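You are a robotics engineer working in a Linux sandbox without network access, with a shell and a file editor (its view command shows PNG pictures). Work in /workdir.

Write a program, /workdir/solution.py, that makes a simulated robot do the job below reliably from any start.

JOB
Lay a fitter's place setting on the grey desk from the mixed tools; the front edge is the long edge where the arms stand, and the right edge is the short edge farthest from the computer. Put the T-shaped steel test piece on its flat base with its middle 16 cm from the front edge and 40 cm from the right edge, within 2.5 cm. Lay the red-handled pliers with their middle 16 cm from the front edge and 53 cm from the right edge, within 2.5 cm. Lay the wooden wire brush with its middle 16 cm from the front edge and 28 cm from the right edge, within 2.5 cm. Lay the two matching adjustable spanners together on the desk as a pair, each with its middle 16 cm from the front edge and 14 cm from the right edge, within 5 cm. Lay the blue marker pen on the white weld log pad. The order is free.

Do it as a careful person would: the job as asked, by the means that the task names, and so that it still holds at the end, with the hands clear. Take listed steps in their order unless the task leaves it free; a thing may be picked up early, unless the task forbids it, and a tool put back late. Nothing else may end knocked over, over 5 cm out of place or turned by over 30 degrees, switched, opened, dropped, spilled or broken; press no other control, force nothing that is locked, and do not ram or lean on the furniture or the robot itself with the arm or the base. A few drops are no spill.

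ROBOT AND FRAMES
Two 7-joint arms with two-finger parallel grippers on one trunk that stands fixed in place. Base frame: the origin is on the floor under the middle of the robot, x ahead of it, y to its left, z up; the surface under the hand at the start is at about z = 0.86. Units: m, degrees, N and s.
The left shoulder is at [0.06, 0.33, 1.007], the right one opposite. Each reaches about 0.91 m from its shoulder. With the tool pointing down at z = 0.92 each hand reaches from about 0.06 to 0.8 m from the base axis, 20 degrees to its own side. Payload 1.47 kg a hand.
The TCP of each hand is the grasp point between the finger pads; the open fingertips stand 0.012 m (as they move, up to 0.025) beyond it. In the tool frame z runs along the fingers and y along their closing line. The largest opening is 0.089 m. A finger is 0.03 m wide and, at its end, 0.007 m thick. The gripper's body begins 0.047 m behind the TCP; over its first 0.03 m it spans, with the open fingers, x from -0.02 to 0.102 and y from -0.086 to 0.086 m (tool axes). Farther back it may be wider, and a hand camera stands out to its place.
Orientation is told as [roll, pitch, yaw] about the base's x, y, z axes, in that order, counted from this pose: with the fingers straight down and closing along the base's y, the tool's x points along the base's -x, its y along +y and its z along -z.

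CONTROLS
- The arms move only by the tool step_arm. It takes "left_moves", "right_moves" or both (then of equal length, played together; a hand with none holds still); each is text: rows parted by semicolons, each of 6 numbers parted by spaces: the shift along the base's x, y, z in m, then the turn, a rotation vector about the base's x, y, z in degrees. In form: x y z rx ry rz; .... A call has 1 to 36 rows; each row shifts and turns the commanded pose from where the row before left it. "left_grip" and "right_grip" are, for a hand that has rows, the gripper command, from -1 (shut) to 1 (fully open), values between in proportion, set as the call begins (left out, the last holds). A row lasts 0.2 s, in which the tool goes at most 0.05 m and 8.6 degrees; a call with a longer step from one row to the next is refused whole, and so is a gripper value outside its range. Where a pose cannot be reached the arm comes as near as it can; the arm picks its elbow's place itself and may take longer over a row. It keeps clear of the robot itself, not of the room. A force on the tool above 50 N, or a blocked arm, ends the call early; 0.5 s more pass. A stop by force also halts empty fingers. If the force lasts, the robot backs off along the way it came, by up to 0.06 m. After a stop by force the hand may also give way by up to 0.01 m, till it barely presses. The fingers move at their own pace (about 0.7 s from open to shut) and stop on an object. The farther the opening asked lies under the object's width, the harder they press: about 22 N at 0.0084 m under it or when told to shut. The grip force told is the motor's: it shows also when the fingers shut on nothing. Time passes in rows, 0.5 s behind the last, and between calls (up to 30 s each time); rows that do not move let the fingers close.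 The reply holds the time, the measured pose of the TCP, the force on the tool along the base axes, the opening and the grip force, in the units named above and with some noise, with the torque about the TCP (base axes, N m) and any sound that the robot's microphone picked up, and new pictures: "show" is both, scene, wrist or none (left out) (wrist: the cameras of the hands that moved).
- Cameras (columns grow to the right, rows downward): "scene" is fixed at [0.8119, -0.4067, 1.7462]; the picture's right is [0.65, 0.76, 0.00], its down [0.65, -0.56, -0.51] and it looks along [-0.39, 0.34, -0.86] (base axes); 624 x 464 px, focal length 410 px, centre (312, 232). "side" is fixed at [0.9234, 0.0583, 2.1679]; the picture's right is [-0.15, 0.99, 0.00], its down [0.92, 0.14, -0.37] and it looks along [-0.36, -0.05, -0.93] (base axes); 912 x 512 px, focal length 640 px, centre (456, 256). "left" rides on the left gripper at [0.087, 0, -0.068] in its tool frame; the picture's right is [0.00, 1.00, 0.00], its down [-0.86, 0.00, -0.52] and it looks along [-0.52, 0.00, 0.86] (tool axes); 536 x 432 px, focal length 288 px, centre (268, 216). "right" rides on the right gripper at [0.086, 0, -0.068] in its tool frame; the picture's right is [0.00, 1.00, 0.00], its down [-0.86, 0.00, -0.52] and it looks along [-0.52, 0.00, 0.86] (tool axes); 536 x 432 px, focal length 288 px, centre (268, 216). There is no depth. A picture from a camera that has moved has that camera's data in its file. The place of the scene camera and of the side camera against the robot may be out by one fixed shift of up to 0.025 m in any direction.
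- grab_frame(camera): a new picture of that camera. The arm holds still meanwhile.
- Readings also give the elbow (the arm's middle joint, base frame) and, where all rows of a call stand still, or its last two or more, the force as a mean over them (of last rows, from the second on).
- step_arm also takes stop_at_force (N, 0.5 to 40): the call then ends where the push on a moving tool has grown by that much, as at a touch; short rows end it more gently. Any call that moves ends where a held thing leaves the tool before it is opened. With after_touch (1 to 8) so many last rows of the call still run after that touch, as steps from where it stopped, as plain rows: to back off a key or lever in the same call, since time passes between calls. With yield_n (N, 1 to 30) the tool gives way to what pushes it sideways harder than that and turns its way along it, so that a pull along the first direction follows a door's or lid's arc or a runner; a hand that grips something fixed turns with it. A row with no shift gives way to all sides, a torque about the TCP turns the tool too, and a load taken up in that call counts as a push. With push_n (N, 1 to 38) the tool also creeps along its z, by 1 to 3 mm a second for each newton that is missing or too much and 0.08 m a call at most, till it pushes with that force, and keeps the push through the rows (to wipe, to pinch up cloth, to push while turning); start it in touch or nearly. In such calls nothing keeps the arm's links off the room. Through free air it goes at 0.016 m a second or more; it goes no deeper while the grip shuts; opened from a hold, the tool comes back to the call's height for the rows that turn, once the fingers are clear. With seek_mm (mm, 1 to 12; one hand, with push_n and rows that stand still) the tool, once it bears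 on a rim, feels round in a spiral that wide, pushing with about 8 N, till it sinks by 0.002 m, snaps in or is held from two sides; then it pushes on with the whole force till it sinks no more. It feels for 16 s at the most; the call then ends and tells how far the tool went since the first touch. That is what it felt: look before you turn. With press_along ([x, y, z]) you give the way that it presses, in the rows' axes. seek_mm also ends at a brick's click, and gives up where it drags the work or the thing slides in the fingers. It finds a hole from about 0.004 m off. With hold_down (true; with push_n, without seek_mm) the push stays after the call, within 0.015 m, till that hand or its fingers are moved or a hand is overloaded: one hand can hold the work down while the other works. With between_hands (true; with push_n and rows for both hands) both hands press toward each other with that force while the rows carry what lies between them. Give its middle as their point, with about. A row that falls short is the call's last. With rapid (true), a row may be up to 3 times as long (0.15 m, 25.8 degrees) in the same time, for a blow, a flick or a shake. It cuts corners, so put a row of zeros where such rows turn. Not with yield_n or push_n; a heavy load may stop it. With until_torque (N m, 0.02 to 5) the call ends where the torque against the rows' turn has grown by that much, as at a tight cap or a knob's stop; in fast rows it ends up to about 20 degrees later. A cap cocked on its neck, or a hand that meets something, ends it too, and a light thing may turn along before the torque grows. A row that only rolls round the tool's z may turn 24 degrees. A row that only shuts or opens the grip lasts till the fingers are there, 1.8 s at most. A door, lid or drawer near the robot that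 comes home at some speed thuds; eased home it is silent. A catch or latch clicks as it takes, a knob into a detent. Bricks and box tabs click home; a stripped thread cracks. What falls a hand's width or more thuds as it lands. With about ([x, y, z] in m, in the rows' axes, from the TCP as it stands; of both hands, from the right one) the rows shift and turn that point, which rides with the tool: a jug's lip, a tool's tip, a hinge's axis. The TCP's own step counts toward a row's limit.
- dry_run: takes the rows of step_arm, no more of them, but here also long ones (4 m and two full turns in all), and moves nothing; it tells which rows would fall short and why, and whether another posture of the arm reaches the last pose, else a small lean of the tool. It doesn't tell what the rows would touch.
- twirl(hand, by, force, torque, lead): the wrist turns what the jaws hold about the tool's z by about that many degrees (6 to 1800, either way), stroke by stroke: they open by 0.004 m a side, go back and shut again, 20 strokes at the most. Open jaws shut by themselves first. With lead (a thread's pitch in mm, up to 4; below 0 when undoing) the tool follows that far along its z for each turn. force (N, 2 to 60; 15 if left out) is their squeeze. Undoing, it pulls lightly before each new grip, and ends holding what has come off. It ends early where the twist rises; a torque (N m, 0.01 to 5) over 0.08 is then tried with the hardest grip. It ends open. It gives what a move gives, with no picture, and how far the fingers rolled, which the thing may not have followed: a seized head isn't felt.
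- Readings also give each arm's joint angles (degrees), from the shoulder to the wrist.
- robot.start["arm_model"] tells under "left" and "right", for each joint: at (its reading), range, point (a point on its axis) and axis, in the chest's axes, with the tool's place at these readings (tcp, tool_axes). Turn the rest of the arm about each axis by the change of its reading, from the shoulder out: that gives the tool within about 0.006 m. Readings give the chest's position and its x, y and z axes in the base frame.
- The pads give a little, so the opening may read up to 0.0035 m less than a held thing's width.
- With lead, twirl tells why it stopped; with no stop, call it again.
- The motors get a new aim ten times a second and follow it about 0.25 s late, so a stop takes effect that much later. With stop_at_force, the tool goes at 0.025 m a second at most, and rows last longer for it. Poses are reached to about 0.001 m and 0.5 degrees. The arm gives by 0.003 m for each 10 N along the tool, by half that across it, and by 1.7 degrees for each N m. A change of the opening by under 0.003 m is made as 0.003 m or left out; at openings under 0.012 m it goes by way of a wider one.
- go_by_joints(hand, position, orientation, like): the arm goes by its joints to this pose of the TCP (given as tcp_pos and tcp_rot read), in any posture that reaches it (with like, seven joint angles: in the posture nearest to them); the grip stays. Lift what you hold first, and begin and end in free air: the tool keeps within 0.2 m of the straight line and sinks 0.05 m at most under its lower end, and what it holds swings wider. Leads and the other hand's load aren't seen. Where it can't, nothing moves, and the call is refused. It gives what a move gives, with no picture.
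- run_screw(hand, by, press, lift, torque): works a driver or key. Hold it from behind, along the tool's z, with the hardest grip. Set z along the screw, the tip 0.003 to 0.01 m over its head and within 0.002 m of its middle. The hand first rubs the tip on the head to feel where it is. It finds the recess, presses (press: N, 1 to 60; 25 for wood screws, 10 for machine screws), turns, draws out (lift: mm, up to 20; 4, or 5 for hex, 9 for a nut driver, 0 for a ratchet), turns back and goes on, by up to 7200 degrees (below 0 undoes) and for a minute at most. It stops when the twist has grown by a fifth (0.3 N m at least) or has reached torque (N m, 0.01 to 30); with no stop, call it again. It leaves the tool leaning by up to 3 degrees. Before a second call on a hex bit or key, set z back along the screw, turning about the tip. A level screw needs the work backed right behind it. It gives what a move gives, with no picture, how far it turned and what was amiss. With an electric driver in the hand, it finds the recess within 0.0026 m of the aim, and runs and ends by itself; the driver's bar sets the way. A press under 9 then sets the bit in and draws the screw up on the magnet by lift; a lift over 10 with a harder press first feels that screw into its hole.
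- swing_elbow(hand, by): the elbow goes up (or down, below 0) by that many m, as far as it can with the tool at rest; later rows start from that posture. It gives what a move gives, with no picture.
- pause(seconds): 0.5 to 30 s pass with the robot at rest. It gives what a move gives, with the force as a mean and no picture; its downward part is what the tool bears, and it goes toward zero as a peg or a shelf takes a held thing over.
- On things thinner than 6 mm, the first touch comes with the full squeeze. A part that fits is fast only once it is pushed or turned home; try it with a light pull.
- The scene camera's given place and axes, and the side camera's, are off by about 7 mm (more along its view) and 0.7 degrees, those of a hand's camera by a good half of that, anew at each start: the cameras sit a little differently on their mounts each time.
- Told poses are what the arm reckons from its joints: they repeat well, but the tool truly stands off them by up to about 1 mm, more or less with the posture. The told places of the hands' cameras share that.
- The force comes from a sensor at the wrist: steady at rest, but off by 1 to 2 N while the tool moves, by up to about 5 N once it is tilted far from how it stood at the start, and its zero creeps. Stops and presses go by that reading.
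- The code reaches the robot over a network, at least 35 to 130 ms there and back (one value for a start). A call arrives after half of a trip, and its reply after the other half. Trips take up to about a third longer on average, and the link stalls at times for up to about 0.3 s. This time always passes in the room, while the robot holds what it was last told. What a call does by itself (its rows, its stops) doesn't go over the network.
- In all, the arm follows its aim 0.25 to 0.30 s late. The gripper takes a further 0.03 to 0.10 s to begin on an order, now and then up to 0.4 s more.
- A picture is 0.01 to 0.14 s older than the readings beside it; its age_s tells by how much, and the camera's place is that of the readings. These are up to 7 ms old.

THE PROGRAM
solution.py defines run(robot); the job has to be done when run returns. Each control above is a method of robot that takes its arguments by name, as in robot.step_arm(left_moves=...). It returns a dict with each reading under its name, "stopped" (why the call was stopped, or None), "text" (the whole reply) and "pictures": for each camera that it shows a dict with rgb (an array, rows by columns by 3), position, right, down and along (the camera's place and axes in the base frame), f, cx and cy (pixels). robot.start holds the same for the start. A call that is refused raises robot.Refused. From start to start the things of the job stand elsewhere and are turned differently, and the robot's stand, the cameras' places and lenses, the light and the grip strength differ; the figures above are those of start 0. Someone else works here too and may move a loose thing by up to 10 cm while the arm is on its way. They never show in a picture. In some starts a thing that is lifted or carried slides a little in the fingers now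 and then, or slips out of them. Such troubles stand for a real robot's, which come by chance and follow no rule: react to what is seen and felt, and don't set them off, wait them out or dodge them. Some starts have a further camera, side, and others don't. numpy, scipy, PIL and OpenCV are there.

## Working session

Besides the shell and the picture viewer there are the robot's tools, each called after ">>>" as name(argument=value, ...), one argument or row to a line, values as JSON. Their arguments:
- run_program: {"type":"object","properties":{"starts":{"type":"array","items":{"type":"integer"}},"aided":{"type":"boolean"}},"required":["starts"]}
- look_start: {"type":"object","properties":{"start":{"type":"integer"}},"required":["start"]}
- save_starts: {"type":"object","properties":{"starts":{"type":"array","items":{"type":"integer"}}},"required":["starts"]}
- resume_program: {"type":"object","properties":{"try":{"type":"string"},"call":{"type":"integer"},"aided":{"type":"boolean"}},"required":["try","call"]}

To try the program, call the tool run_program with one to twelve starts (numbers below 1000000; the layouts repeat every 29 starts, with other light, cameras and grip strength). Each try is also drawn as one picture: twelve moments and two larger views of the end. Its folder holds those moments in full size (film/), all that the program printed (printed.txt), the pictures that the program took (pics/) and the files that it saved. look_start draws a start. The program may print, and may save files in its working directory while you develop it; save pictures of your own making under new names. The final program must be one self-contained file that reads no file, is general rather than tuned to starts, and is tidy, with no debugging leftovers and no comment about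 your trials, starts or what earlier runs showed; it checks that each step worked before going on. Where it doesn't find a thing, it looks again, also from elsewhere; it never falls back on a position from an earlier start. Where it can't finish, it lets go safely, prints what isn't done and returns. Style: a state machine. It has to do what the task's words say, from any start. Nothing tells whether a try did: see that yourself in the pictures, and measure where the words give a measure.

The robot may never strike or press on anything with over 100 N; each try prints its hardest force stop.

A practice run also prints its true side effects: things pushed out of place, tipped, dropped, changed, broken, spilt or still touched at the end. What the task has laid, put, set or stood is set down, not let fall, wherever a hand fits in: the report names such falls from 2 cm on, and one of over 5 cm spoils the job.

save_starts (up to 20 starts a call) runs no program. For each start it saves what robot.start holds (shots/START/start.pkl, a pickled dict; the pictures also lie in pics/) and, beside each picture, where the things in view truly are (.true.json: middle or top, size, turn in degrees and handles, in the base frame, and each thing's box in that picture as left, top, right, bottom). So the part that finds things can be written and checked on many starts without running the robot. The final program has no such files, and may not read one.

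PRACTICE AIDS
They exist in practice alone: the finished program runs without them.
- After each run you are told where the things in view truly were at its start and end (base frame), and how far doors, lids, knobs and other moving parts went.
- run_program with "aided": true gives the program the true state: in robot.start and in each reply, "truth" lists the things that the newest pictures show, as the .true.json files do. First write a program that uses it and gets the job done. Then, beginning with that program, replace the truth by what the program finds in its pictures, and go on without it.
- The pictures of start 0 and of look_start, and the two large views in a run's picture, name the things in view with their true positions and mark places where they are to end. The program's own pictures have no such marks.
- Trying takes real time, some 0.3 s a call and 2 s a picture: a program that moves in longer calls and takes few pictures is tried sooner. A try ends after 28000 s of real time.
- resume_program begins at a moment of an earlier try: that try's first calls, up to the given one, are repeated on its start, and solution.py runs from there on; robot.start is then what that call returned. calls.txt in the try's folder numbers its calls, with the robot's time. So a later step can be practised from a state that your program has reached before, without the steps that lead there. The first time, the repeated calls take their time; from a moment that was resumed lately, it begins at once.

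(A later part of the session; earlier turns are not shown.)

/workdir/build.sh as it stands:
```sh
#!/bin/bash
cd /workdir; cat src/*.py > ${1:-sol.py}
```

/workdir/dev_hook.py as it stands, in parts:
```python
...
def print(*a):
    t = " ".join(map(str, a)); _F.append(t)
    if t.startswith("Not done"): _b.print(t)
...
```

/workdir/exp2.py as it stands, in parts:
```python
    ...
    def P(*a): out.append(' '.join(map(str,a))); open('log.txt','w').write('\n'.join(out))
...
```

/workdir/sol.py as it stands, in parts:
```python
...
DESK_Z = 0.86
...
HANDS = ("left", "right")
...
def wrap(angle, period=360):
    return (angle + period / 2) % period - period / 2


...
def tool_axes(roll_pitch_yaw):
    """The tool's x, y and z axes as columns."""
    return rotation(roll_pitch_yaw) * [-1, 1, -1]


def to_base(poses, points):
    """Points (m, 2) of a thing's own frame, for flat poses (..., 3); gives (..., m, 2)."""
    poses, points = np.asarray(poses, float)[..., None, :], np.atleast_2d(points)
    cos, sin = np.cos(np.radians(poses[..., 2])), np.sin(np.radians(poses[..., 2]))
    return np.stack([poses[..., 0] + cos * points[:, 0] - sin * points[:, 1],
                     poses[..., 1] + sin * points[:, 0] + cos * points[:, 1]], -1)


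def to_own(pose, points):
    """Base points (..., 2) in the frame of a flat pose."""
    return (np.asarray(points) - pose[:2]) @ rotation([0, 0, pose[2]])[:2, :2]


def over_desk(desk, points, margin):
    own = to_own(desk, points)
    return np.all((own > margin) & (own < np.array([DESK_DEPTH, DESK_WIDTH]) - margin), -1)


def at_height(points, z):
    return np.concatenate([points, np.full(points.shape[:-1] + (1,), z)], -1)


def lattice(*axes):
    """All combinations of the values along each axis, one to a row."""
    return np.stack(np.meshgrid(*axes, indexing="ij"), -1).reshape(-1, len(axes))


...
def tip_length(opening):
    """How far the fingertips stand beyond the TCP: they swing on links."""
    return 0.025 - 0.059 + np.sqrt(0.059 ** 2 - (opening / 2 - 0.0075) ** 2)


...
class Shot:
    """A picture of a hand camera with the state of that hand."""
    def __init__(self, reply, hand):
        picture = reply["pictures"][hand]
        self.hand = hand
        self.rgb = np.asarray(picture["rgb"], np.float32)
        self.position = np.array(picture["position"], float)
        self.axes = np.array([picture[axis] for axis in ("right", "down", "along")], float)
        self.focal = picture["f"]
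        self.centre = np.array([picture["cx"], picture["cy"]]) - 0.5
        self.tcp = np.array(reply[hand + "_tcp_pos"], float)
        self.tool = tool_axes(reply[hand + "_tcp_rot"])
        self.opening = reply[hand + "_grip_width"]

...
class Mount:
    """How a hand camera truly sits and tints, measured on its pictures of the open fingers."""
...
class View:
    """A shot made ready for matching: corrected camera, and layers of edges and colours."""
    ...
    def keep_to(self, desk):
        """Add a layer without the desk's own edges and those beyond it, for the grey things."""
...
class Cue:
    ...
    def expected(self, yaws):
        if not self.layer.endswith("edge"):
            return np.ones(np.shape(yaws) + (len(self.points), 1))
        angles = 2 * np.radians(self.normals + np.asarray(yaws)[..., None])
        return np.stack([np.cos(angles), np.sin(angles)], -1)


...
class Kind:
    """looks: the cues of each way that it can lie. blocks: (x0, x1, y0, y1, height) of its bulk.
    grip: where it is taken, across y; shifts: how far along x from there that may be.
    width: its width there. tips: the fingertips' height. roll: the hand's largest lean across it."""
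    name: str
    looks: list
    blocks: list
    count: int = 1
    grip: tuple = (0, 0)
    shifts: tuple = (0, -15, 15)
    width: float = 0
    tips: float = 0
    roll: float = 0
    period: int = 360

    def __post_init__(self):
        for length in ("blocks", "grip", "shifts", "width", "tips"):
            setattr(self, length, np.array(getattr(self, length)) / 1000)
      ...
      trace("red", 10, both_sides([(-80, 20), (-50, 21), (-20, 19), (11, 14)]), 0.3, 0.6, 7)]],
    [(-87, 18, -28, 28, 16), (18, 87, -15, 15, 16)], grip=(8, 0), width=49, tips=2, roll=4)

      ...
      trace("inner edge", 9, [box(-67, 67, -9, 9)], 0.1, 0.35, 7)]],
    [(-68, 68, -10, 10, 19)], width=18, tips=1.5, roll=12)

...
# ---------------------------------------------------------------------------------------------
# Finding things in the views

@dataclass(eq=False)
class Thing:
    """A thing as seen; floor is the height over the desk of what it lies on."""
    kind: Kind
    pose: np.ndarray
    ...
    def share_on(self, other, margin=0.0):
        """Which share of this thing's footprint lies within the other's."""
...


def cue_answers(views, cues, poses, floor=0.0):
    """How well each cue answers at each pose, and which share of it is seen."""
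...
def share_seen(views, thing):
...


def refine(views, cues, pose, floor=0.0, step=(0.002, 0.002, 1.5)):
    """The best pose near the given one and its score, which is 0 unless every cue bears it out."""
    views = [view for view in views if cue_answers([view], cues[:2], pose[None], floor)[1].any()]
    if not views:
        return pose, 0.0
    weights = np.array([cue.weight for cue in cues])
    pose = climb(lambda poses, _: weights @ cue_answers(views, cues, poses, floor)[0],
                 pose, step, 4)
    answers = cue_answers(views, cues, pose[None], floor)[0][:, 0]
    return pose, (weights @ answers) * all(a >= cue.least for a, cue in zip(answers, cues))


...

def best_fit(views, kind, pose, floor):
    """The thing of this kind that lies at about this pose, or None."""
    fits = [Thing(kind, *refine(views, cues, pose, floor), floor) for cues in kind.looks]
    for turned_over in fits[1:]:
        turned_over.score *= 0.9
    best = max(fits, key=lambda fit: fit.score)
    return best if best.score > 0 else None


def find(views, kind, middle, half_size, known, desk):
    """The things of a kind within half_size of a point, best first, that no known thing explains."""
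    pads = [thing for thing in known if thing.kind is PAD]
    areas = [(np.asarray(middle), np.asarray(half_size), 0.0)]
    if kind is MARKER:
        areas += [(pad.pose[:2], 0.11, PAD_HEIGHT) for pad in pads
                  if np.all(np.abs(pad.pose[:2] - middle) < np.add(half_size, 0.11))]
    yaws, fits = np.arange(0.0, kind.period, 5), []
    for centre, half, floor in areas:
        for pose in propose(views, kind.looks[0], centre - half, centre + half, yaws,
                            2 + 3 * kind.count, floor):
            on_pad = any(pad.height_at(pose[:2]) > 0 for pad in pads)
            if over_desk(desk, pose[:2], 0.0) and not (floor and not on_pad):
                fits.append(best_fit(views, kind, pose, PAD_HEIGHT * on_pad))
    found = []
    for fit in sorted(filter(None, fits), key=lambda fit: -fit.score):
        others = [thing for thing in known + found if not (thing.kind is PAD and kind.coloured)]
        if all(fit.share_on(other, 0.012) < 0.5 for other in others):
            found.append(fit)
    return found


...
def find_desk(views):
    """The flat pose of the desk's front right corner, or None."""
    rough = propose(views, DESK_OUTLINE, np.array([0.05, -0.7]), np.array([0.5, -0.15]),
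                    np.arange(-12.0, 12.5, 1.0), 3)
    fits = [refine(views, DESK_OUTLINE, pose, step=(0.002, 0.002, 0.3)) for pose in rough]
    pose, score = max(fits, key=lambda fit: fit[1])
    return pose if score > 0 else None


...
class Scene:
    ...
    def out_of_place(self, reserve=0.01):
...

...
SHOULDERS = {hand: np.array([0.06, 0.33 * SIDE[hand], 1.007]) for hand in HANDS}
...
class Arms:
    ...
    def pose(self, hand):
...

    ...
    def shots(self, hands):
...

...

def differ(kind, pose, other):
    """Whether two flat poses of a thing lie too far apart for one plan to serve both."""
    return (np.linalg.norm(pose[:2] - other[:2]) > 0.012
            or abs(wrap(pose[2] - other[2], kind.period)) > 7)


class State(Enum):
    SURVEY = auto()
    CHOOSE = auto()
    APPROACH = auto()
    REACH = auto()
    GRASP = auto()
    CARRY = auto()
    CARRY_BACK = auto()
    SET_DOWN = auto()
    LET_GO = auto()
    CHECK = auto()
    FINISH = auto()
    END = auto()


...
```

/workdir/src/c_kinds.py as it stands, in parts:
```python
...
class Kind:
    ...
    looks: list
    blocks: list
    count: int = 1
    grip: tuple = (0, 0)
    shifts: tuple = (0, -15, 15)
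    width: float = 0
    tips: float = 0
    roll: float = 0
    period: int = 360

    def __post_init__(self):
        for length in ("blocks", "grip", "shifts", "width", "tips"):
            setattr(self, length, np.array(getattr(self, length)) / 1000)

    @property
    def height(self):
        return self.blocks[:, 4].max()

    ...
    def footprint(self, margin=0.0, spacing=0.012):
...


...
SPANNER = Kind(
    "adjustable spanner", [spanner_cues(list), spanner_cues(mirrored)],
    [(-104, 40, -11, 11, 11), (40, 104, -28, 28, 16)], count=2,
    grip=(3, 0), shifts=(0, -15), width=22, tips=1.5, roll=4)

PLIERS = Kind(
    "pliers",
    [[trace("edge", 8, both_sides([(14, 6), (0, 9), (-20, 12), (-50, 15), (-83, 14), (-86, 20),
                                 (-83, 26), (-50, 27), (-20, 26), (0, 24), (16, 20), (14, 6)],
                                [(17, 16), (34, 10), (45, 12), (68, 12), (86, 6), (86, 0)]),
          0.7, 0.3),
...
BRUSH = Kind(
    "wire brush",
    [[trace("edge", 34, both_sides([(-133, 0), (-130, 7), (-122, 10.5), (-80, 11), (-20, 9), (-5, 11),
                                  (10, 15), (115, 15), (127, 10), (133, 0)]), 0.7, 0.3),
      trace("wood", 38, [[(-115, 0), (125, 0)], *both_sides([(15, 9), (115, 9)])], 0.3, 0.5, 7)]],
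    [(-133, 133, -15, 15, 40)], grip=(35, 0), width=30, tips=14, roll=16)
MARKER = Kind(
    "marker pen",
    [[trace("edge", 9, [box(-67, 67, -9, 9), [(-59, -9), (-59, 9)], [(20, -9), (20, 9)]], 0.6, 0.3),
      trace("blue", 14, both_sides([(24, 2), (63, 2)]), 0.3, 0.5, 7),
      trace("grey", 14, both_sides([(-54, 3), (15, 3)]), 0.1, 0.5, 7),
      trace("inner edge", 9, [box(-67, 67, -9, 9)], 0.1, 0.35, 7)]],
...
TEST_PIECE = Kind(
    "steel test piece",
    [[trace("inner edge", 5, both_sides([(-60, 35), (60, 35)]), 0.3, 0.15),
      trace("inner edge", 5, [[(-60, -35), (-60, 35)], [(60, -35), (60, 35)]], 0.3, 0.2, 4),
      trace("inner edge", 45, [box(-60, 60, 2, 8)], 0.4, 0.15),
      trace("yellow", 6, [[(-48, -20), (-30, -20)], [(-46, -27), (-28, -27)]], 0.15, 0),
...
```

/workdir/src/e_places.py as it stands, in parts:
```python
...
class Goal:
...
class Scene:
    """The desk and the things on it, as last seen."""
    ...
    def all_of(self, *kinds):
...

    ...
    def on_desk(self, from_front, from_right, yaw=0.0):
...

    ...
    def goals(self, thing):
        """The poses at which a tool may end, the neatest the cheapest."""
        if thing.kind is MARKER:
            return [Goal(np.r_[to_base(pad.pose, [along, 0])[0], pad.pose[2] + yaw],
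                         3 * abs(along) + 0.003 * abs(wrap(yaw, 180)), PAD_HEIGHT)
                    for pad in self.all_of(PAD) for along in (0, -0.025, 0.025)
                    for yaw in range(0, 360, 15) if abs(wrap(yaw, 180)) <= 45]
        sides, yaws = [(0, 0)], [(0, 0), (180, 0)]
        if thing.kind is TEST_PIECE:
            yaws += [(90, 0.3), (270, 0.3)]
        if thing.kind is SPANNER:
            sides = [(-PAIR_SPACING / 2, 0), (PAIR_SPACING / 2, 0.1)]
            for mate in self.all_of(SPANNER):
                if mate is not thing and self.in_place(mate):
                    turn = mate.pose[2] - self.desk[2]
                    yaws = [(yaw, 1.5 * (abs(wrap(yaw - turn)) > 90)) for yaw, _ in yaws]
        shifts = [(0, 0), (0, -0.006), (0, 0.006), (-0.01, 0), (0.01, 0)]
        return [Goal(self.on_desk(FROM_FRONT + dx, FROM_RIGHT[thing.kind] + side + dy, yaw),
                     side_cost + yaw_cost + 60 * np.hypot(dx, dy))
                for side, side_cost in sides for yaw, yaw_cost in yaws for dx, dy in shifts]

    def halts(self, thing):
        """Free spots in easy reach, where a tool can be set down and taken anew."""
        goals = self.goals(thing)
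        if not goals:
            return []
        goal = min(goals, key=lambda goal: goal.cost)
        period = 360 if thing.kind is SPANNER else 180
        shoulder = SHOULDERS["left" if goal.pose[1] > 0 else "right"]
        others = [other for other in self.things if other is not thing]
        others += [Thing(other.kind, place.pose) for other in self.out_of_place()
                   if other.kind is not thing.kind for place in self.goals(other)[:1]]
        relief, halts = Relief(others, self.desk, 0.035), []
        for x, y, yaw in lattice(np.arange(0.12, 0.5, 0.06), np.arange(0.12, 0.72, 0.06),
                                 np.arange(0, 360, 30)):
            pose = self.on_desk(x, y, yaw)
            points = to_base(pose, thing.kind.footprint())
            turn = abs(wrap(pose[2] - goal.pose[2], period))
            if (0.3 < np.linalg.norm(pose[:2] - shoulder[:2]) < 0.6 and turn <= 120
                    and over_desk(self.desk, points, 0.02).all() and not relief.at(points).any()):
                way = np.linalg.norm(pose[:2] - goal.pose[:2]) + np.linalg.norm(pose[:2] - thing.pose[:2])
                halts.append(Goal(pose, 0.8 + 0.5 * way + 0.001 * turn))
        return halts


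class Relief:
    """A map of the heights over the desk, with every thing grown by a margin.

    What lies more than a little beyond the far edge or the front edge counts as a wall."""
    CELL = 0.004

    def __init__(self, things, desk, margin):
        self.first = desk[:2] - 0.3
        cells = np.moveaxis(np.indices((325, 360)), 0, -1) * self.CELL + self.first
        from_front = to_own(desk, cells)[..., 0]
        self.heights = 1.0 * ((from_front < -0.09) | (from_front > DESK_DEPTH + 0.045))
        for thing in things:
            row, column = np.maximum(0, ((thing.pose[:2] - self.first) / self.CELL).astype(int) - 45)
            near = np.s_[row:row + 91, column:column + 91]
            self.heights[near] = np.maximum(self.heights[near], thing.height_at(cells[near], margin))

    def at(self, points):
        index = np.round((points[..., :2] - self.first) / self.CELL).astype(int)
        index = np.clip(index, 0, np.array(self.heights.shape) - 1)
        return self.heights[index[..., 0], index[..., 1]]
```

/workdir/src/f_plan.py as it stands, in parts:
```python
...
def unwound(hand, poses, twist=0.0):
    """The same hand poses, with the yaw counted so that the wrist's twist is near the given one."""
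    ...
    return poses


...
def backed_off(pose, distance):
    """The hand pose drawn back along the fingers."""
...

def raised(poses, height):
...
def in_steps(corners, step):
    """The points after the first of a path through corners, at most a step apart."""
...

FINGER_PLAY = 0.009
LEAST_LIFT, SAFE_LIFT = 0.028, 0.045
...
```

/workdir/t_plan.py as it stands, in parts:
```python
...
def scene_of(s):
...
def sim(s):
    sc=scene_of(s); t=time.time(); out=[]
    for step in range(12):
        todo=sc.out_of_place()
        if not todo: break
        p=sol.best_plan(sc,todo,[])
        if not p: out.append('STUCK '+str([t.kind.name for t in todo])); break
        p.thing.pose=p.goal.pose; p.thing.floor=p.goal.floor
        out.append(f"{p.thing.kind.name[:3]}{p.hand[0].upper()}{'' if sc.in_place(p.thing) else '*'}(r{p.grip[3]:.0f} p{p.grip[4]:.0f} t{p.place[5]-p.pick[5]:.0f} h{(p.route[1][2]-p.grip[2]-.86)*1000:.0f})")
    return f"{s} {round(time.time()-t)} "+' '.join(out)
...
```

```bash
cd /workdir && python3 - <<'E'
p='src/f_plan.py'; s=open(p).read()
head=s[:s.index("FINGER_PLAY = 0.009")]
body='''FINGER_PLAYS = (0.009, 0.004)
TUG_OPENING = 0.07
LEAST_LIFT, SAFE_LIFT = 0.028, 0.045
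# Flat things go first, so that nothing has to be lifted high over the tall ones.
TURN = {SPANNER: 0.0, PLIERS: 0.3, MARKER: 0.5, BRUSH: 0.9, TEST_PIECE: 0.9}


def hand_outline(opening):
    """Points on the fingers, the palm and the camera, in the tool frame."""
    tip, points = tip_length(opening), []
    for behind_tip, thickness in ((0, 0.008), (0.018, 0.011), (0.033, 0.028), (0.05, 0.042)):
        across = opening / 2 + np.linspace(0, thickness, 3)
        points.append(lattice([-0.014, 0, 0.014], np.r_[across, -across], [tip - behind_tip]))
    points.append(lattice(np.linspace(-0.02, 0.102, 7), np.linspace(-0.04, 0.04, 5), [-0.047]))
    points.append(lattice([-0.045, 0.115], np.linspace(-0.05, 0.05, 5), [-0.077]))
    return np.concatenate(points)


def depth_of_tips(axes, openings):
    """How far under the TCP the lowest corner of a fingertip comes."""
    corners = [lattice([-0.0135, 0.0135], [-half - 0.006, half + 0.006], [tip_length(2 * half)])
               for half in np.array(openings) / 2]
    return -(axes[:, 2] @ np.concatenate(corners).T).min(1)


def grips_for(kind, opening):
    """Hand poses in the thing's frame (z over its floor) that take it, and their costs.

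    The hand leans to reach far or near things; its lowest corner then sets its height."""
    shift, roll, pitch, flip = lattice(kind.shifts, np.arange(-kind.roll, kind.roll + 1, 4),
                                       np.arange(-21, 43, 7), [0, 180]).T
    axes = tool_axes(np.c_[roll, pitch, flip])
    bite = min(0.01, (kind.height - kind.tips) / 3)
    contact = np.c_[-0.009 * np.clip(pitch / 15, -1, 1), 0 * pitch, 0 * pitch + 0.025 - bite]
    place = kind.grip + np.c_[shift, 0 * shift] - np.einsum("nij,nj->ni", axes, contact)[:, :2]
    height = kind.tips + depth_of_tips(axes, [kind.width, opening])
    costs = 15 * np.abs(shift) + 0.3 * np.abs(roll) / kind.roll + 0.006 * np.abs(pitch)
    return np.c_[place, height, roll, pitch, flip], costs


def hooks_for(kind):
    """Hand poses with both fingers behind the thing's side, to draw it nearer, and their costs."""
    side, pitch = lattice([-1, 1], np.arange(7, 43, 7)).T
    angles = np.c_[0 * pitch, pitch, -90 * side]
    axes = tool_axes(angles)
    behind = kind.blocks[:, 3].max() + 0.005 + kind.blocks[-1, 4] * np.tan(np.radians(pitch))
    near_edge = axes @ [-0.015, 0, tip_length(TUG_OPENING)]
    place = np.c_[0 * side + kind.balance, side * behind] - near_edge[:, :2]
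    return np.c_[place, 0.002 + depth_of_tips(axes, [TUG_OPENING]), angles], 0.004 * pitch


def hand_poses(grips, pose, floor):
    """Hand poses for grips (n, 6) on a thing at a flat pose."""
    return np.c_[to_base(pose, grips[:, :2]), grips[:, 2:] + [DESK_Z + floor, 0, 0, pose[2]]]


@dataclass
class Plan:
    """pick and place are hand poses; route holds those in between. A tug lifts nothing."""
    thing: Thing
    hand: str
    grip: np.ndarray
    opening: float
    goal: Goal
    pick: np.ndarray
    place: np.ndarray
    cost: float
    route: list = field(default_factory=list)
    tug: bool = False

    def clear_of(self, pose):
        """The hand pose from which the fingers slide onto the thing."""
        return backed_off(pose, self.thing.kind.height - self.thing.kind.tips + 0.012)

    def aim(self):
        """Aim at the thing where it was last seen."""
        pick = hand_poses(self.grip[None], self.thing.pose, self.thing.floor)[0]
        pick[5] = self.pick[5] + wrap(pick[5] - self.pick[5])
        self.pick, self.route[0] = pick, np.r_[pick[:2], self.route[0][2], pick[3:]]


class Planner:
    """Plans the move of one thing among the others, shunning grips like those of failed plans."""

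    def __init__(self, scene, thing, failed):
        self.scene, self.thing = scene, thing
        self.failed = [plan for plan in failed if plan.thing.kind is thing.kind]
        others = [other for other in scene.things if other is not thing]
        self.tight, self.wide = (Relief(others, scene.desk, margin) for margin in (0.002, 0.01))

    def strain(self, hand, poses):
        return strain(hand, poses, self.scene.desk[0])

    def rate(self, hand, grips, opening, pose, floor):
        """The hand poses of grips on the thing at a flat pose, and what they cost there."""
        poses = unwound(hand, hand_poses(grips, pose, floor))
        costs = np.maximum(self.strain(hand, poses), self.strain(hand, raised(poses, LEAST_LIFT)))
        reached = np.isfinite(costs)
        if reached.any():
            axes = tool_axes(poses[reached, 3:]).transpose(0, 2, 1)
            points = poses[reached, None, :3] + hand_outline(opening) @ axes
            heights = points[..., 2] - DESK_Z + 0.001
            costs[reached] += np.where((self.tight.at(points) > heights).any(1), np.inf,
                                       0.3 * (self.wide.at(points) > heights).any(1))
        return poses, costs

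    def picks(self, hand, grips, costs, opening):
        """The grips that this hand can take on the thing where it lies: grips, poses and costs."""
        poses, there = self.rate(hand, grips, opening, self.thing.pose, self.thing.floor)
        costs = costs + there
        for plan in self.failed:
            apart = np.linalg.norm((poses - plan.pick) / np.repeat([0.03, 15], 3), axis=1)
            costs += (plan.hand == hand) * 0.6 * np.exp(-apart ** 2)
        chosen = np.argsort(costs)[:min(100, np.isfinite(costs).sum())]
        return grips[chosen], poses[chosen], costs[chosen]

    def is_free(self, goal):
        points = to_base(goal.pose, self.thing.kind.footprint(spacing=0.006))
        return self.tight.at(points).max() <= goal.floor

    def options(self, goals, opening):
        """The best grips of either hand for each goal, the cheapest first."""
        plans, choice = [], grips_for(self.thing.kind, opening)
        for hand in HANDS:
            grips, picks, costs = self.picks(hand, *choice, opening)
            for goal in goals if len(grips) else []:
                places, totals = self.rate(hand, grips, opening, goal.pose, goal.floor)
                totals += costs + goal.cost + 0.001 * np.abs(places[:, 5] - picks[:, 5])
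                for flip in (0, 180):
                    among = np.where(grips[:, 5] == flip, totals, np.inf)
                    best = np.argmin(among)
                    if np.isfinite(among[best]):
                        plans.append(Plan(self.thing, hand, grips[best], opening, goal,
                                          picks[best], places[best], totals[best]))
        return sorted(plans, key=lambda plan: plan.cost)

    def add_route(self, plan):
        """Give the plan the route that keeps the thing lowest and least over other things."""
        thing, desk = self.thing, self.scene.desk
        bulk = hand_outline(thing.kind.width) @ tool_axes(plan.grip[3:]).T + plan.grip[:3]
        points = np.r_[at_height(thing.kind.footprint(spacing=0.015), 0.0),
                       bulk[bulk[:, 2] < 0.05][::2]]
        flat = to_own(plan.grip[[0, 1, 5]], points[:, :2])
        start, end = plan.pick[[0, 1, 5]], plan.place[[0, 1, 5]]
        vias = to_base(desk, lattice(np.arange(0.08, 0.62, 0.06), np.arange(0.08, 0.78, 0.06)))
        vias = np.r_[vias, np.linspace(start[:2], end[:2], 7)]
        lengths = np.linalg.norm(vias - start[:2], axis=1) + np.linalg.norm(vias - end[:2], axis=1)
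        middle, best = (start[2] + end[2]) / 2, np.inf
        for via, length in zip(vias[np.argsort(lengths)], np.sort(lengths)):
            if length >= best:
                break
            for yaws in ((middle, middle), (start[2],) * 2, (end[2],) * 2, (start[2], end[2])):
                corners = np.array([start, [*via, yaws[0]], [*via, yaws[1]], end])
                path = in_steps(corners, np.array([0.025, 0.025, 10]))
                swept = to_base(path, flat)
                lift = max(LEAST_LIFT + thing.floor,
                           (self.wide.at(swept) - points[:, 2]).max() + 0.018)
                over = (self.tight.at(swept) > points[:, 2] + plan.goal.floor).any(1).sum()
                off_desk = (~over_desk(desk, path[:, :2], 0.03)).sum()
                cost = (length + 12 * (lift - LEAST_LIFT) + 2 * (lift > SAFE_LIFT)
                        + 0.1 * (over + off_desk) + 0.05 * (yaws[0] != yaws[1]))
                if cost < best and lift < 0.2:
                    poses = np.tile(raised(plan.grip, DESK_Z + lift), (len(path) + 4, 1))
                    poses[:, [0, 1, 5]] = np.r_[corners, path]
                    if np.isfinite(self.strain(plan.hand, poses)).all():
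                        best, plan.route = cost, list(poses[:4])
        plan.cost += 0.5 * best

    def carries(self, goals, count):
        """So many plans, to different goals or by different grips, that carry the thing."""
        goals, plans = list(filter(self.is_free, goals)), []
        for extra, play in enumerate(FINGER_PLAYS):
            tried = []
            for plan in self.options(goals, self.thing.kind.width + 2 * play):
                if len(tried) < count and not any(is_like(plan, other) for other in tried):
                    plan.cost += 0.5 * extra
                    self.add_route(plan)
                    tried.append(plan)
            plans = [plan for plan in tried if plan.route]
            if plans:
                break
        return plans

    def tugs(self):
        """Plans that draw a flat thing sideways over the desk, toward a shoulder."""
        thing, plans = self.thing, []
        for hand in HANDS if thing.kind.height < 0.02 and not thing.floor else ():
            for grip, pick, cost in zip(*self.picks(hand, *hooks_for(thing.kind), TUG_OPENING)):
                for way in np.arange(0.01, 0.125, 0.01):
                    ahead = to_base(thing.pose, [0, -np.sign(grip[1]) * way])[0]
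                    goal = Goal(np.r_[ahead, thing.pose[2]], 1.2 + way)
                    points = to_base(goal.pose, thing.kind.footprint())
                    place, there = self.rate(hand, grip[None], TUG_OPENING, goal.pose, 0.0)
                    if self.wide.at(points).any() or np.isinf(there[0]):
                        break
                    if way > 0.045 and over_desk(self.scene.desk, points, 0.0).all():
                        plans.append(Plan(thing, hand, grip, TUG_OPENING, goal, pick, place[0],
                                          cost + goal.cost, [pick], tug=True))
        best = min(plans, key=lambda plan: plan.cost, default=None)
        return [plan for plan in plans if plan.grip is best.grip][::2]


def is_like(plan, other):
    return (plan.hand == other.hand and abs(plan.place[5] - other.place[5]) < 20
            and np.linalg.norm(plan.place[:2] - other.place[:2]) < 0.05)


def cost_to_follow(scene, plan):
    """The cost of the move that takes the thing on from where a plan leaves it."""
    moved = Thing(plan.thing.kind, plan.goal.pose)
    later = Scene(scene.desk, [moved if thing is plan.thing else thing for thing in scene.things])
    sequels = Planner(later, moved, []).carries(later.goals(moved), 2)
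    return min((sequel.cost for sequel in sequels), default=4.0)


def best_plan(scene, things, failed):
    """The best plan to move one of the things to its place or nearer to it, or None."""
    def rank(plan):
        return plan.cost + TURN[plan.thing.kind]

    planners = [Planner(scene, thing, failed) for thing in things]
    plans = [plan for planner in planners for plan in planner.carries(scene.goals(planner.thing), 4)]
    if min((plan.cost for plan in plans), default=np.inf) > 1.5:
        for planner in planners:
            for plan in planner.carries(scene.halts(planner.thing), 6) + planner.tugs():
                plan.cost += cost_to_follow(scene, plan)
                plans.append(plan)
    return min(plans, key=rank, default=None)
'''
open(p,'w').write(head+body)
p='src/c_kinds.py'; s=open(p).read()
s=s.replace("    period: int = 360\n","    balance: float = 0\n    period: int = 360\n")
s=s.replace('("blocks", "grip", "shifts", "width", "tips")','("blocks", "grip", "shifts", "width", "tips", "balance")')
s=s.replace("tips=1.5, roll=4)","tips=1.5, roll=4, balance=25)")
s=s.replace("""the hand's largest lean across it.\"\"\"""","""the hand's largest lean across it.
    balance: the x at which a push from the side does not turn it.\"\"\"""")
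open(p,'w').write(s)
p='src/e_places.py'; s=open(p).read()
s=s.replace("for yaw in range(0, 360, 15) if abs(wrap(yaw, 180)) <= 45]","for yaw in range(0, 360, 15)]")
s=s.replace("3 * abs(along) + 0.003 * abs(wrap(yaw, 180))","3 * abs(along) + (wrap(yaw, 180) / 100) ** 2")
s=s.replace("halts.append(Goal(pose, 0.8 + 0.5 * way + 0.001 * turn))","halts.append(Goal(pose, 0.3 + 0.5 * way + 0.002 * turn))")
open(p,'w').write(s)
p='t_plan.py'; s=open(p).read()
s=s.replace("else '*'}","else '*'}{'TUG' if p.tug else ''}{'n' if p.opening-p.thing.kind.width<.01 else ''}").replace("p.route[1][2]","p.route[-1][2]").replace("*1000:.0f})","*1000:.0f}{' c%.1f'%p.cost if p.cost>1.2 else ''})")
open(p,'w').write(s)
E
cat > plans.sh <<'E'
cd /workdir; ./build.sh; OMP_NUM_THREADS=1 python3 t_plan.py "$@" | sed 's/r0 //g; s/p0 //g; s/t-\?0 //g; s/ \?h2[89]//g; s/ \?h3[04]//g; s/()//g'
E
chmod +x plans.sh; ./plans.sh $(seq 0 28)
```

```text
0 2 adjR adjR marL(t11) steR(t-90) pliL wirR
1 2 pliL adjR(p14 t-11) adjL(p28 t-10) marL(r-8 t-61) steR(t-90) wirR(p7)
2 5 marL(t3) pliL(p-7) wirR adjL(p28 t-8) adjR(r4 t-90) steL(t90)
3 4 pliL adjR(p21 t-12) marL(t-13) wirR adjR(p7) steL(p-14 t-90)
4 3 pliL adjR(p28 t29) adjL(p28 t-13) marL(t-90) steL(t90) wirR(p35)
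5 3 adjR(t7) adjL(p7 t15) marL(p-14 t-29) pliL steR(t-90) wirR(p21)
6 3 adjR(t18) pliL marL(t86) adjR(p21 t-34) steR(t-90) wirR
7 2 adjR(t-12) pliL marL(p21 t1) steL(t-90) wirR(p21) adjR(r4 p-21 t-179 c1.4)
8 3 adjL(p42 t7) marL(p14 t-12) steR(t-90) pliL wirR adjR(t-158)
9 3 wirR adjR(p21 t11) marL(r4 p-7 t73) steR(t-90) pliL adjR*TUG(p42 h-0 c1.9) adjR(t-101)
10 7 steR(t-90) pliL wirR adjR adjR(p7 t164) marL(p-21 t99)
11 4 adjR(p7) pliL marL(t-78) steL(t-90) wirR adjR*(p14 t-119) adjR(t-60)
12 2 adjR(p7 t18) pliL adjR(p21 t-78) marL(t-33) steL(t-90) wirR
13 2 adjR marL(t43) adjR(p-14 t-179) steR(t-90) pliL wirR
14 4 adjR(p7 t29) pliL marL(t72) adjL(t-180) steR(t-90) wirR
15 4 adjR(t30) adjL(p14 t37) steL(t-90) pliL marL(p35 t1) wirR
16 3 marL(p14 t-56) wirR adjR(t4) adjR(p-7 t-180) steL(t-90) pliL
17 5 adjR(t-13) pliL steL(t-90) marL(p28 t-105) wirR adjR*(p14 t-138 c1.2) adjR(t-60)
18 3 adjR(p14 t14) pliL marL(t85) adjR(p35 t179) steL(t-90) wirR(p14)
19 5 pliL marL(t31) steR(t90) wirR adjR(t-1) adjR(p-14 t-172)
20 3 pliL adjL(p35 t5) adjR(p28 t-27) marL(p21 t-24) steL(t-90) wirR(p28)
21 5 marL(t36) wirR adjR(p14 t19) steR(t-90) pliL adjR*(p21 t103 c1.4) adjR(t60)
22 3 adjR(p7) pliL adjL(p35 t9) marL(p-7 t-16) steL(t-90) wirR
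23 2 adjR(p21 t-14) adjL(p42 t-12) marL(t89) steR(t-90) pliL wirR
24 2 adjR(t57) adjR(p21 t-84) marL(p-14 t51) pliL steL(t-90) wirR(p21)
25 5 adjR(p7 t-48) marL(p-7 t61) steR(t-90) pliL wirR adjR*(p14 t-148 c1.6) adjR(t-60)
26 5 pliL marL(t-57) wirR adjR steL(t90) adjL(p28 t29 h63 c3.6)
27 2 adjR(t13) pliL adjR(p-21 t-174) marL(p21 t-37) steR(t-90) wirR(p14)
28 3 adjR(t8) adjL(t-103) pliL marL(r-4 p-7 t-30) steR(t-90) wirR
```

```bash
cd /workdir && cat > t_dbg.py <<'E'
import sol,numpy as np
from t_plan import scene_of
sc=scene_of(26)
for i in range(5):
    p=sol.best_plan(sc,sc.out_of_place(),[]); p.thing.pose=p.goal.pose; p.thing.floor=p.goal.floor
for t in sc.things: print(t.kind.name,t.pose)
th=sc.out_of_place()[0]; P=sol.Planner(sc,th,[])
H=sc.halts(th); print(len(H))
for p in P.carries(H,6)+P.tugs(): print(p.hand,p.tug,p.grip,p.goal.pose,round(p.cost,2),round(sol.cost_to_follow(sc,p),2),p.route[-1][2]-p.grip[2]-.86)
E
python3 t_dbg.py
```

```text
steel test piece [  0.46   0.   180.  ]
pliers [0.46 0.13 0.  ]
wire brush [ 0.46 -0.12  0.  ]
adjustable spanner [ 0.46 -0.29  0.  ]
adjustable spanner [  0.8    0.06 151.  ]
marker pen [   0.63    0.35 -179.  ]
weld log pad [   0.63    0.35 -179.  ]
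plain spanner [ 0.74 -0.07  0.  ]
0
```

```bash
cd /workdir && python3 - <<'E'
p='src/e_places.py'; s=open(p).read()
old=s[s.index("    def halts("):s.index("class Relief:")]
new='''    def halts(self, thing):
        """Free spots from which a tool can be taken anew, the handiest the cheapest."""
        goal = min(self.goals(thing), key=lambda goal: goal.cost, default=None)
        if goal is None:
            return []
        shoulder = SHOULDERS["left" if goal.pose[1] > 0 else "right"][:2]
        others = [other for other in self.things if other is not thing]
        others += [Thing(other.kind, place.pose) for other in self.out_of_place()
                   if other.kind is not thing.kind for place in self.goals(other)[:1]]
        relief, halts = Relief(others, self.desk, 0.025), []
        for spot in lattice(np.arange(0.12, 0.56, 0.06), np.arange(0.06, 0.76, 0.06),
                            np.arange(0, 360, 30)):
            pose = self.on_desk(*spot)
            points = to_base(pose, thing.kind.footprint())
            turn = abs(wrap(pose[2] - goal.pose[2], 360 if thing.kind is SPANNER else 180))
            reach = np.linalg.norm(pose[:2] - shoulder)
            if (0.3 < reach < 0.72 and turn <= 120 and over_desk(self.desk, points, 0.015).all()
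                    and not relief.at(points).any()):
                way = sum(np.linalg.norm(pose[:2] - end[:2]) for end in (goal.pose, thing.pose))
                halts.append(Goal(pose, 0.3 + 0.5 * way + 0.002 * turn))
        return halts


'''
s=s.replace(old,new); open(p,'w').write(s)
p='t_plan.py'; s=open(p).read()
s=s.replace("    sc=scene_of(s); t=time.time(); out=[]\n","""    sc=scene_of(s%29); t=time.time(); out=[]
    if s>=29:
        rng=np.random.default_rng(s)
        while 1:
            th=sc.all_of(*sol.TOOLS)[rng.integers(6)]; a=rng.uniform(0,6.28); d=rng.uniform(.04,.1)
            n=sol.Thing(th.kind,th.pose+[d*np.cos(a),d*np.sin(a),rng.uniform(-15,15)])
            if sol.over_desk(sc.desk,sol.to_base(n.pose,n.kind.footprint()),0).all() and all(n.share_on(o,.006)==0 for o in sc.things if o is not th): break
        th.pose=n.pose; out.append(f'[{th.kind.name[:3]} {th.pose}]')
""")
open(p,'w').write(s)
E
./plans.sh 26 $(seq 29 230) > v/plans.txt;  grep "STUCK\|h[4-9]\|TUG\|n(\|c[2-9]\.\|^26 " v/plans.txt | cut -c1-220; wc -l v/plans.txt
```

```text
26 8 pliL marL(t-57) wirR adjR steL(t90) adjL*(p28 t-61 c1.9) adjR(t-90)
31 4 [adj [ 0.84 -0.21 89.18]] marL(t3) pliL(p-7) wirR adjL(p28 t-8) steL(t90) STUCK ['adjustable spanner']
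38 3 [wir [ 0.6  -0.36 10.05]] adjL(p35 t11) marL(r4 p-7 t73) steR(t-90) pliL wirR(t-10) adjR*TUG(p42 h-0 c1.8) adjR(t-101)
67 3 [wir [ 0.5  -0.38 -5.75]] wirR(t6) adjR(p21 t11) marL(r4 p-7 t73) steR(t-90) pliL adjR*TUG(p42 h-0 c1.9) adjR(t-101)
91 1 [adj [   0.87    0.03 -173.22]] pliL adjR(p28 t29) marL(t-90) steL(t90) wirR(p35) STUCK ['adjustable spanner']
96 3 [pli [0.55 0.28 9.45]] wirR adjR(p21 t11) marL(r4 p-7 t73) steR(t-90) pliL(t-9) adjR*TUG(p42 h-0 c1.9) adjR(t-101)
125 3 [wir [ 0.49 -0.34 -9.61]] wirR(t10) adjR(p21 t11) marL(r4 p-7 t73) steR(t-90) pliL adjR*TUG(p42 h-0 c1.9) adjR(t-101)
154 3 [pli [ 0.48  0.27 -9.02]] wirR adjR(p21 t11) steR(t-90) pliL(t9) marL(r4 p-7 t73) adjR*TUG(p42 h-0 c1.9) adjR(t-101)
183 3 [mar [   0.36    0.23 -175.61]] marL(p14 t56) wirR adjR(p21 t11) steR(t-90) pliL adjR*TUG(p42 h-0 c1.9) adjR(t-101)
212 3 [ste [ 0.43  0.08 98.59]] wirR adjR(p21 t11) marL(r-4 t-122) steL(t81) pliL adjR*TUG(p42 h-0 c1.9) adjR(t-101)
216 1 [mar [  0.31   0.17 181.87]] adjR adjR(p-14 t-179) steR(t-90) wirR STUCK ['pliers', 'marker pen']
203 v/plans.txt
```

```bash
cd /workdir && cat > t_close.py <<'E'
import sol,pickle,glob,sys,numpy as np,collections
np.set_printoptions(precision=2,suppress=True,linewidth=200)
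K={k.name:k for k in sol.KINDS}
def load(d):
    S=pickle.load(open(d+'/shots.pkl','rb'))
    M={h:sol.Mount([sol.Shot(s,h) for s in S[:3]]) for h in sol.HANDS}
    return S,M
def true_pose(s,name,near):
    T=[t for t in s.get('truth',[]) if t['name']==name]
    if not T: return None
    t=min(T,key=lambda t:np.hypot(*(np.array(t['centre'][:2])-near[:2]))); p=np.r_[t['centre'][:2],t['yaw']]
    if name=='pliers': p[:2]=sol.to_base(p,[0,.008])[0]
    return p
def raw(v,kind,pose,floor):
    out=[]
    for cues in kind.looks:
        p,_=sol.refine([v],cues,pose,floor); a=sol.cue_answers([v],cues,p[None],floor)[0][:,0]
        out.append((np.array([c.weight for c in cues])@a,p,a))
    return max(out,key=lambda o:o[0])
if __name__=='__main__':
  R=collections.defaultdict(list); rng=np.random.default_rng(0)
  for d in sorted(glob.glob(f'runs/{sys.argv[1]}_start*')):
    S,M=load(d)
    for s in S:
        if s['state']!='REACH': continue
        name,pose,floor,desk=s['thing']; h=list(s['pictures'])[0]; tp=true_pose(s,name,pose)
        if tp is None or np.hypot(*(tp-pose)[:2])>.015: continue
        v=sol.View(sol.Shot(s,h),M[h]); v.keep_to(desk); k=K[name]
        sc,p,a=raw(v,k,pose,floor); wrong=[]
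        for i in range(8):
            an=np.radians(pose[2]+[0,180,0,180,90,270,30,200][i]); dd=rng.uniform(.035,.08)
            wrong.append(raw(v,k,pose+[dd*np.cos(an),dd*np.sin(an),rng.uniform(-6,6)],floor)[0])
        R[name].append(np.r_[sc,max(wrong[:4]),max(wrong[4:]),sol.to_own(tp,p[:2])*1000,sol.wrap(p[2]-tp[2]),a])
  for n,r in R.items():
    r=np.array(r); print(n,len(r),'score,wrong-axial,wrong-side,ex,ey,eyaw,cues'); print(' min',r.min(0)); print(' med',np.median(r,0)); print(' max',r.max(0))
E
python3 t_close.py 008
```

```text
pliers 9 score,wrong-axial,wrong-side,ex,ey,eyaw,cues
 min [ 0.73  0.38  0.24 -3.25 -0.75 -1.12  0.62  1.  ]
 med [ 0.82  0.43  0.42 -2.   -0.23 -0.38  0.74  1.  ]
 max [0.83 0.56 0.52 2.88 0.11 0.19 0.76 1.  ]
adjustable spanner 43 score,wrong-axial,wrong-side,ex,ey,eyaw,cues
 min [ 0.36  0.25  0.19 -6.19 -1.93 -2.    0.22  0.01  0.    0.9 ]
 med [ 0.66  0.53  0.39 -1.29  0.25  0.38  0.71  0.3   0.56  1.  ]
 max [ 0.85  0.7   0.59  5.5  12.4   5.25  0.85  0.55  0.7   1.  ]
marker pen 8 score,wrong-axial,wrong-side,ex,ey,eyaw,cues
 min [ 0.69  0.39  0.28 -5.72  0.49 -0.69  0.63  0.33  0.97  0.65]
 med [ 0.89  0.54  0.39  1.51  0.93 -0.34  0.7   1.    1.    0.77]
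 max [0.94 0.73 0.45 3.71 1.54 0.69 0.77 1.   1.   0.82]
steel test piece 9 score,wrong-axial,wrong-side,ex,ey,eyaw,cues
 min [ 0.69  0.34  0.19 -2.5  -0.75 -0.56  0.46  0.79  0.2   0.    0.53]
 med [ 0.71  0.37  0.28  1.   -0.18 -0.38  0.5   0.88  0.48  0.    0.84]
 max [0.76 0.44 0.41 2.72 0.12 0.19 0.76 0.96 0.55 0.73 1.  ]
wire brush 8 score,wrong-axial,wrong-side,ex,ey,eyaw,cues
 min [ 0.86  0.59  0.14 -0.75 -0.25 -0.75  0.8   0.97]
 med [ 0.92  0.67  0.33  1.    0.34 -0.19  0.9   1.  ]
 max [0.97 0.75 0.56 3.5  1.   0.19 0.95 1.  ]
```

```bash
cd /workdir && python3 - <<'E'
p='src/d_find.py'; s=open(p).read()
s=s.replace('''    """The best pose near the given one and its score, which is 0 unless every cue bears it out."""''','''    """The best pose near the given one, its score, and whether every cue bears it out."""''')
s=s.replace("        return pose, 0.0\n","        return pose, 0.0, False\n")
s=s.replace("return pose, (weights @ answers) * all(a >= cue.least for a, cue in zip(answers, cues))","return pose, weights @ answers, np.all(answers >= [cue.least for cue in cues])")
old=s[s.index("def best_fit("):s.index("def find(")]
s=s.replace(old,'''def best_fit(views, kind, pose, floor, strict=True):
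    """The thing of this kind that lies at about this pose, or None."""
    fits = []
    for turned_over, cues in enumerate(kind.looks):
        fitted, score, borne_out = refine(views, cues, pose, floor)
        if borne_out or not strict:
            fits.append(Thing(kind, fitted, score * 0.9 ** turned_over, floor))
    return max(fits, key=lambda fit: fit.score, default=None)


''')
s=s.replace('''    pose, score = max(fits, key=lambda fit: fit[1])
    return pose if score > 0 else None
''','''    pose, _, borne_out = max(fits, key=lambda fit: fit[1])
    return pose if borne_out else None


def differ(kind, pose, other):
    """Whether two flat poses of a thing lie too far apart for one plan to serve both."""
    return (np.linalg.norm(pose[:2] - other[:2]) > 0.014
            or abs(wrap(pose[2] - other[2], kind.period)) > 7)


def find_near(view, expected, others, desk):
    """Where a thing is seen around the pose at which it is expected, or None."""
    def likelihood(fit):
        turned = abs(wrap(fit.pose[2] - expected.pose[2], fit.kind.period)) > 60
        return fit.score - 0.12 * turned - 0.6 * np.linalg.norm(fit.pose[:2] - expected.pose[:2])

    fits = find([view], expected.kind, expected.pose[:2], SEARCH_RANGE, others, desk)
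    unmoved = best_fit([view], expected.kind, expected.pose, expected.floor, strict=False)
    fits += [unmoved] * bool(unmoved.score > 0.45)
    return max(fits, key=likelihood, default=None)
''')
s=s.replace('''# Finding things in the views

''','''# Finding things in the views

SEARCH_RANGE = 0.13


''')
open(p,'w').write(s)
p='src/c_kinds.py'; s=open(p).read()
s=s.replace("width=18, tips=1.5, roll=12)","shifts=(0, -20, 20, -45, 45), width=18, tips=1.5, roll=12)")
s=s.replace("    shifts: tuple = (0, -15, 15)","    shifts: tuple = (0, -15, 15, -30)")
s=s.replace("grip=(8, 0), width=49","grip=(8, 0), shifts=(0, -15, -30), width=49")
open(p,'w').write(s)
p='t_close.py'; s=open(p).read()
s=s.replace("p,_=sol.refine","p,_,_=sol.refine"); open(p,'w').write(s)
E
sed -i '/^SEARCH_RANGE = 0.13$/d' src/h_machine.py; python3 - <<'E'
p='/workdir/src/h_machine.py'; s=open(p).read()
s=s.replace(s[s.index("def differ("):s.index("class State(")],""); open(p,'w').write(s)
E
./build.sh; cat > t_near.py <<'E'
import sol,pickle,glob,sys,numpy as np,collections
from t_close import *
KN={k.name.replace('plain ',''):k for k in sol.KINDS}
def things_of(s,last):
    for t in s.get('truth',[]):
        if t['name'] in KN and 'yaw' in t:
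            p=np.r_[t['centre'][:2],t['yaw']]
            if t['name']=='pliers': p[:2]=sol.to_base(p,[0,.008])[0]
            yield sol.Thing(KN[t['name']],p,1,.012*(t['name']=='marker pen' and t['centre'][2]>.876))
def one(d):
    S,M=load(d); rng=np.random.default_rng(0); out=[]
    for s in S:
        if s['state'] not in('REACH','CHECK','APPROACH') : continue
        name,pose,floor,desk=s['thing']; h=list(s['pictures'])[0]
        v=sol.View(sol.Shot(s,h),M[h]); v.keep_to(desk); T=list(things_of(s,None))
        tcp=np.array(s[h+'_tcp_pos'][:2]); C=[t for t in T if t.kind.name==name]
        tgt=min(C,key=lambda t:np.hypot(*(t.pose[:2]-tcp))) if C else None
        for t in T:
            sh=sol.share_seen([v],t)
            if t is not tgt and sh<.7: continue
            O=[o for o in T if o is not t]
            e=sol.Thing(t.kind,t.pose+rng.normal(0,1,3)*[.002,.002,1],1,t.floor)
            f=sol.find_near(v,e,O,desk)
            a='none' if f is None else 'FALSE' if sol.differ(t.kind,f.pose,t.pose) else 'ok'
            an=rng.uniform(0,6.28); dd=rng.uniform(.04,.09)
            if t is tgt and s['state']=='REACH': an=np.radians(t.pose[2])+np.pi*rng.integers(2)
            e2=sol.Thing(t.kind,t.pose+[dd*np.cos(an),dd*np.sin(an),rng.uniform(-8,8)],1,t.floor)
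            g=sol.find_near(v,e2,O,desk)
            b='none' if g is None else 'ok' if not sol.differ(t.kind,g.pose,t.pose) else 'MISSED' if not sol.differ(t.kind,g.pose,e2.pose) else 'wrong'
            err=None if f is None else np.r_[sol.to_own(t.pose,f.pose[:2])*1000,sol.wrap(f.pose[2]-t.pose[2],t.kind.period)]
            out.append((('close' if s['state']=='REACH' else 'hover'),t is tgt,t.kind.name,a,b,sh,d[5:],s['n'],err))
    return out
if __name__=='__main__':
    from multiprocessing import Pool
    R=sum(Pool(2).map(one,sum([sorted(glob.glob(f'runs/{a}_start*')) for a in sys.argv[1:]],[])),[])
    G=collections.defaultdict(list)
    for r in R: G[r[:3]].append(r)
    for k in sorted(G):
        E=np.array([r[8] for r in G[k] if r[3]=='ok']+[np.zeros(3)])
        print(k,dict(collections.Counter(r[3] for r in G[k])),'| moved:',dict(collections.Counter(r[4] for r in G[k])),np.abs(E).max(0).round(0),[(r[6][9:],r[7],round(r[5],2)) for r in G[k] if r[3]!='ok'][:4])
E
time OMP_NUM_THREADS=1 python3 t_near.py 008 | sed 's/np.float64//g'
```

```text
('close', False, 'hex key') {'ok': 5} | moved: {'ok': 4, 'wrong': 1} [2. 1. 1.] []
('close', False, 'plain spanner') {'ok': 2} | moved: {'ok': 2} [2. 0. 0.] []
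('close', True, 'adjustable spanner') {'ok': 40, 'FALSE': 4} | moved: {'none': 5, 'ok': 31, 'MISSED': 3, 'wrong': 5} [7. 4. 6.] [('26', 98, (0.59)), ('3', 37, (0.51)), ('4', 46, (0.56)), ('9', 125, (0.72))]
('close', True, 'marker pen') {'ok': 8} | moved: {'ok': 7, 'wrong': 1} [8. 2. 1.] []
('close', True, 'pliers') {'ok': 9} | moved: {'ok': 9} [4. 0. 1.] []
('close', True, 'steel test piece') {'ok': 9, 'none': 1} | moved: {'ok': 5, 'none': 5} [3. 1. 0.] [('17', 37, (0.14))]
('close', True, 'wire brush') {'ok': 8} | moved: {'ok': 8} [3. 1. 1.] []
('hover', False, 'adjustable spanner') {'ok': 12, 'FALSE': 2} | moved: {'ok': 12, 'none': 1, 'wrong': 1} [7. 7. 3.] [('2', 34, (0.85)), ('3', 87, (1.0))]
('hover', False, 'hex key') {'ok': 25} | moved: {'ok': 25} [6. 2. 1.] []
('hover', False, 'marker pen') {'ok': 2} | moved: {'ok': 1, 'none': 1} [3. 2. 1.] []
('hover', False, 'plain spanner') {'ok': 31} | moved: {'ok': 30, 'wrong': 1} [3. 7. 5.] []
('hover', False, 'pliers') {'ok': 14} | moved: {'ok': 10, 'wrong': 4} [ 2. 10.  4.] []
('hover', False, 'steel test piece') {'ok': 9} | moved: {'ok': 9} [3. 5. 2.] []
('hover', False, 'weld log pad') {'ok': 7} | moved: {'ok': 7} [2. 1. 0.] []
('hover', False, 'wire brush') {'ok': 8} | moved: {'wrong': 3, 'ok': 5} [4. 3. 4.] []
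('hover', True, 'adjustable spanner') {'ok': 91, 'none': 3} | moved: {'ok': 90, 'none': 4} [6. 7. 3.] [('9', 120, (1.0)), ('9', 130, (1.0)), ('9', 139, (0.85))]
('hover', True, 'marker pen') {'ok': 16} | moved: {'ok': 16} [10.  2.  1.] []
('hover', True, 'pliers') {'ok': 18} | moved: {'ok': 18} [3. 2. 1.] []
('hover', True, 'steel test piece') {'ok': 20} | moved: {'ok': 20} [2. 2. 1.] []
('hover', True, 'wire brush') {'ok': 18} | moved: {'ok': 15, 'wrong': 3} [4. 1. 1.] []
real	1m54.953s
user	3m29.593s
sys	0m0.420s
```

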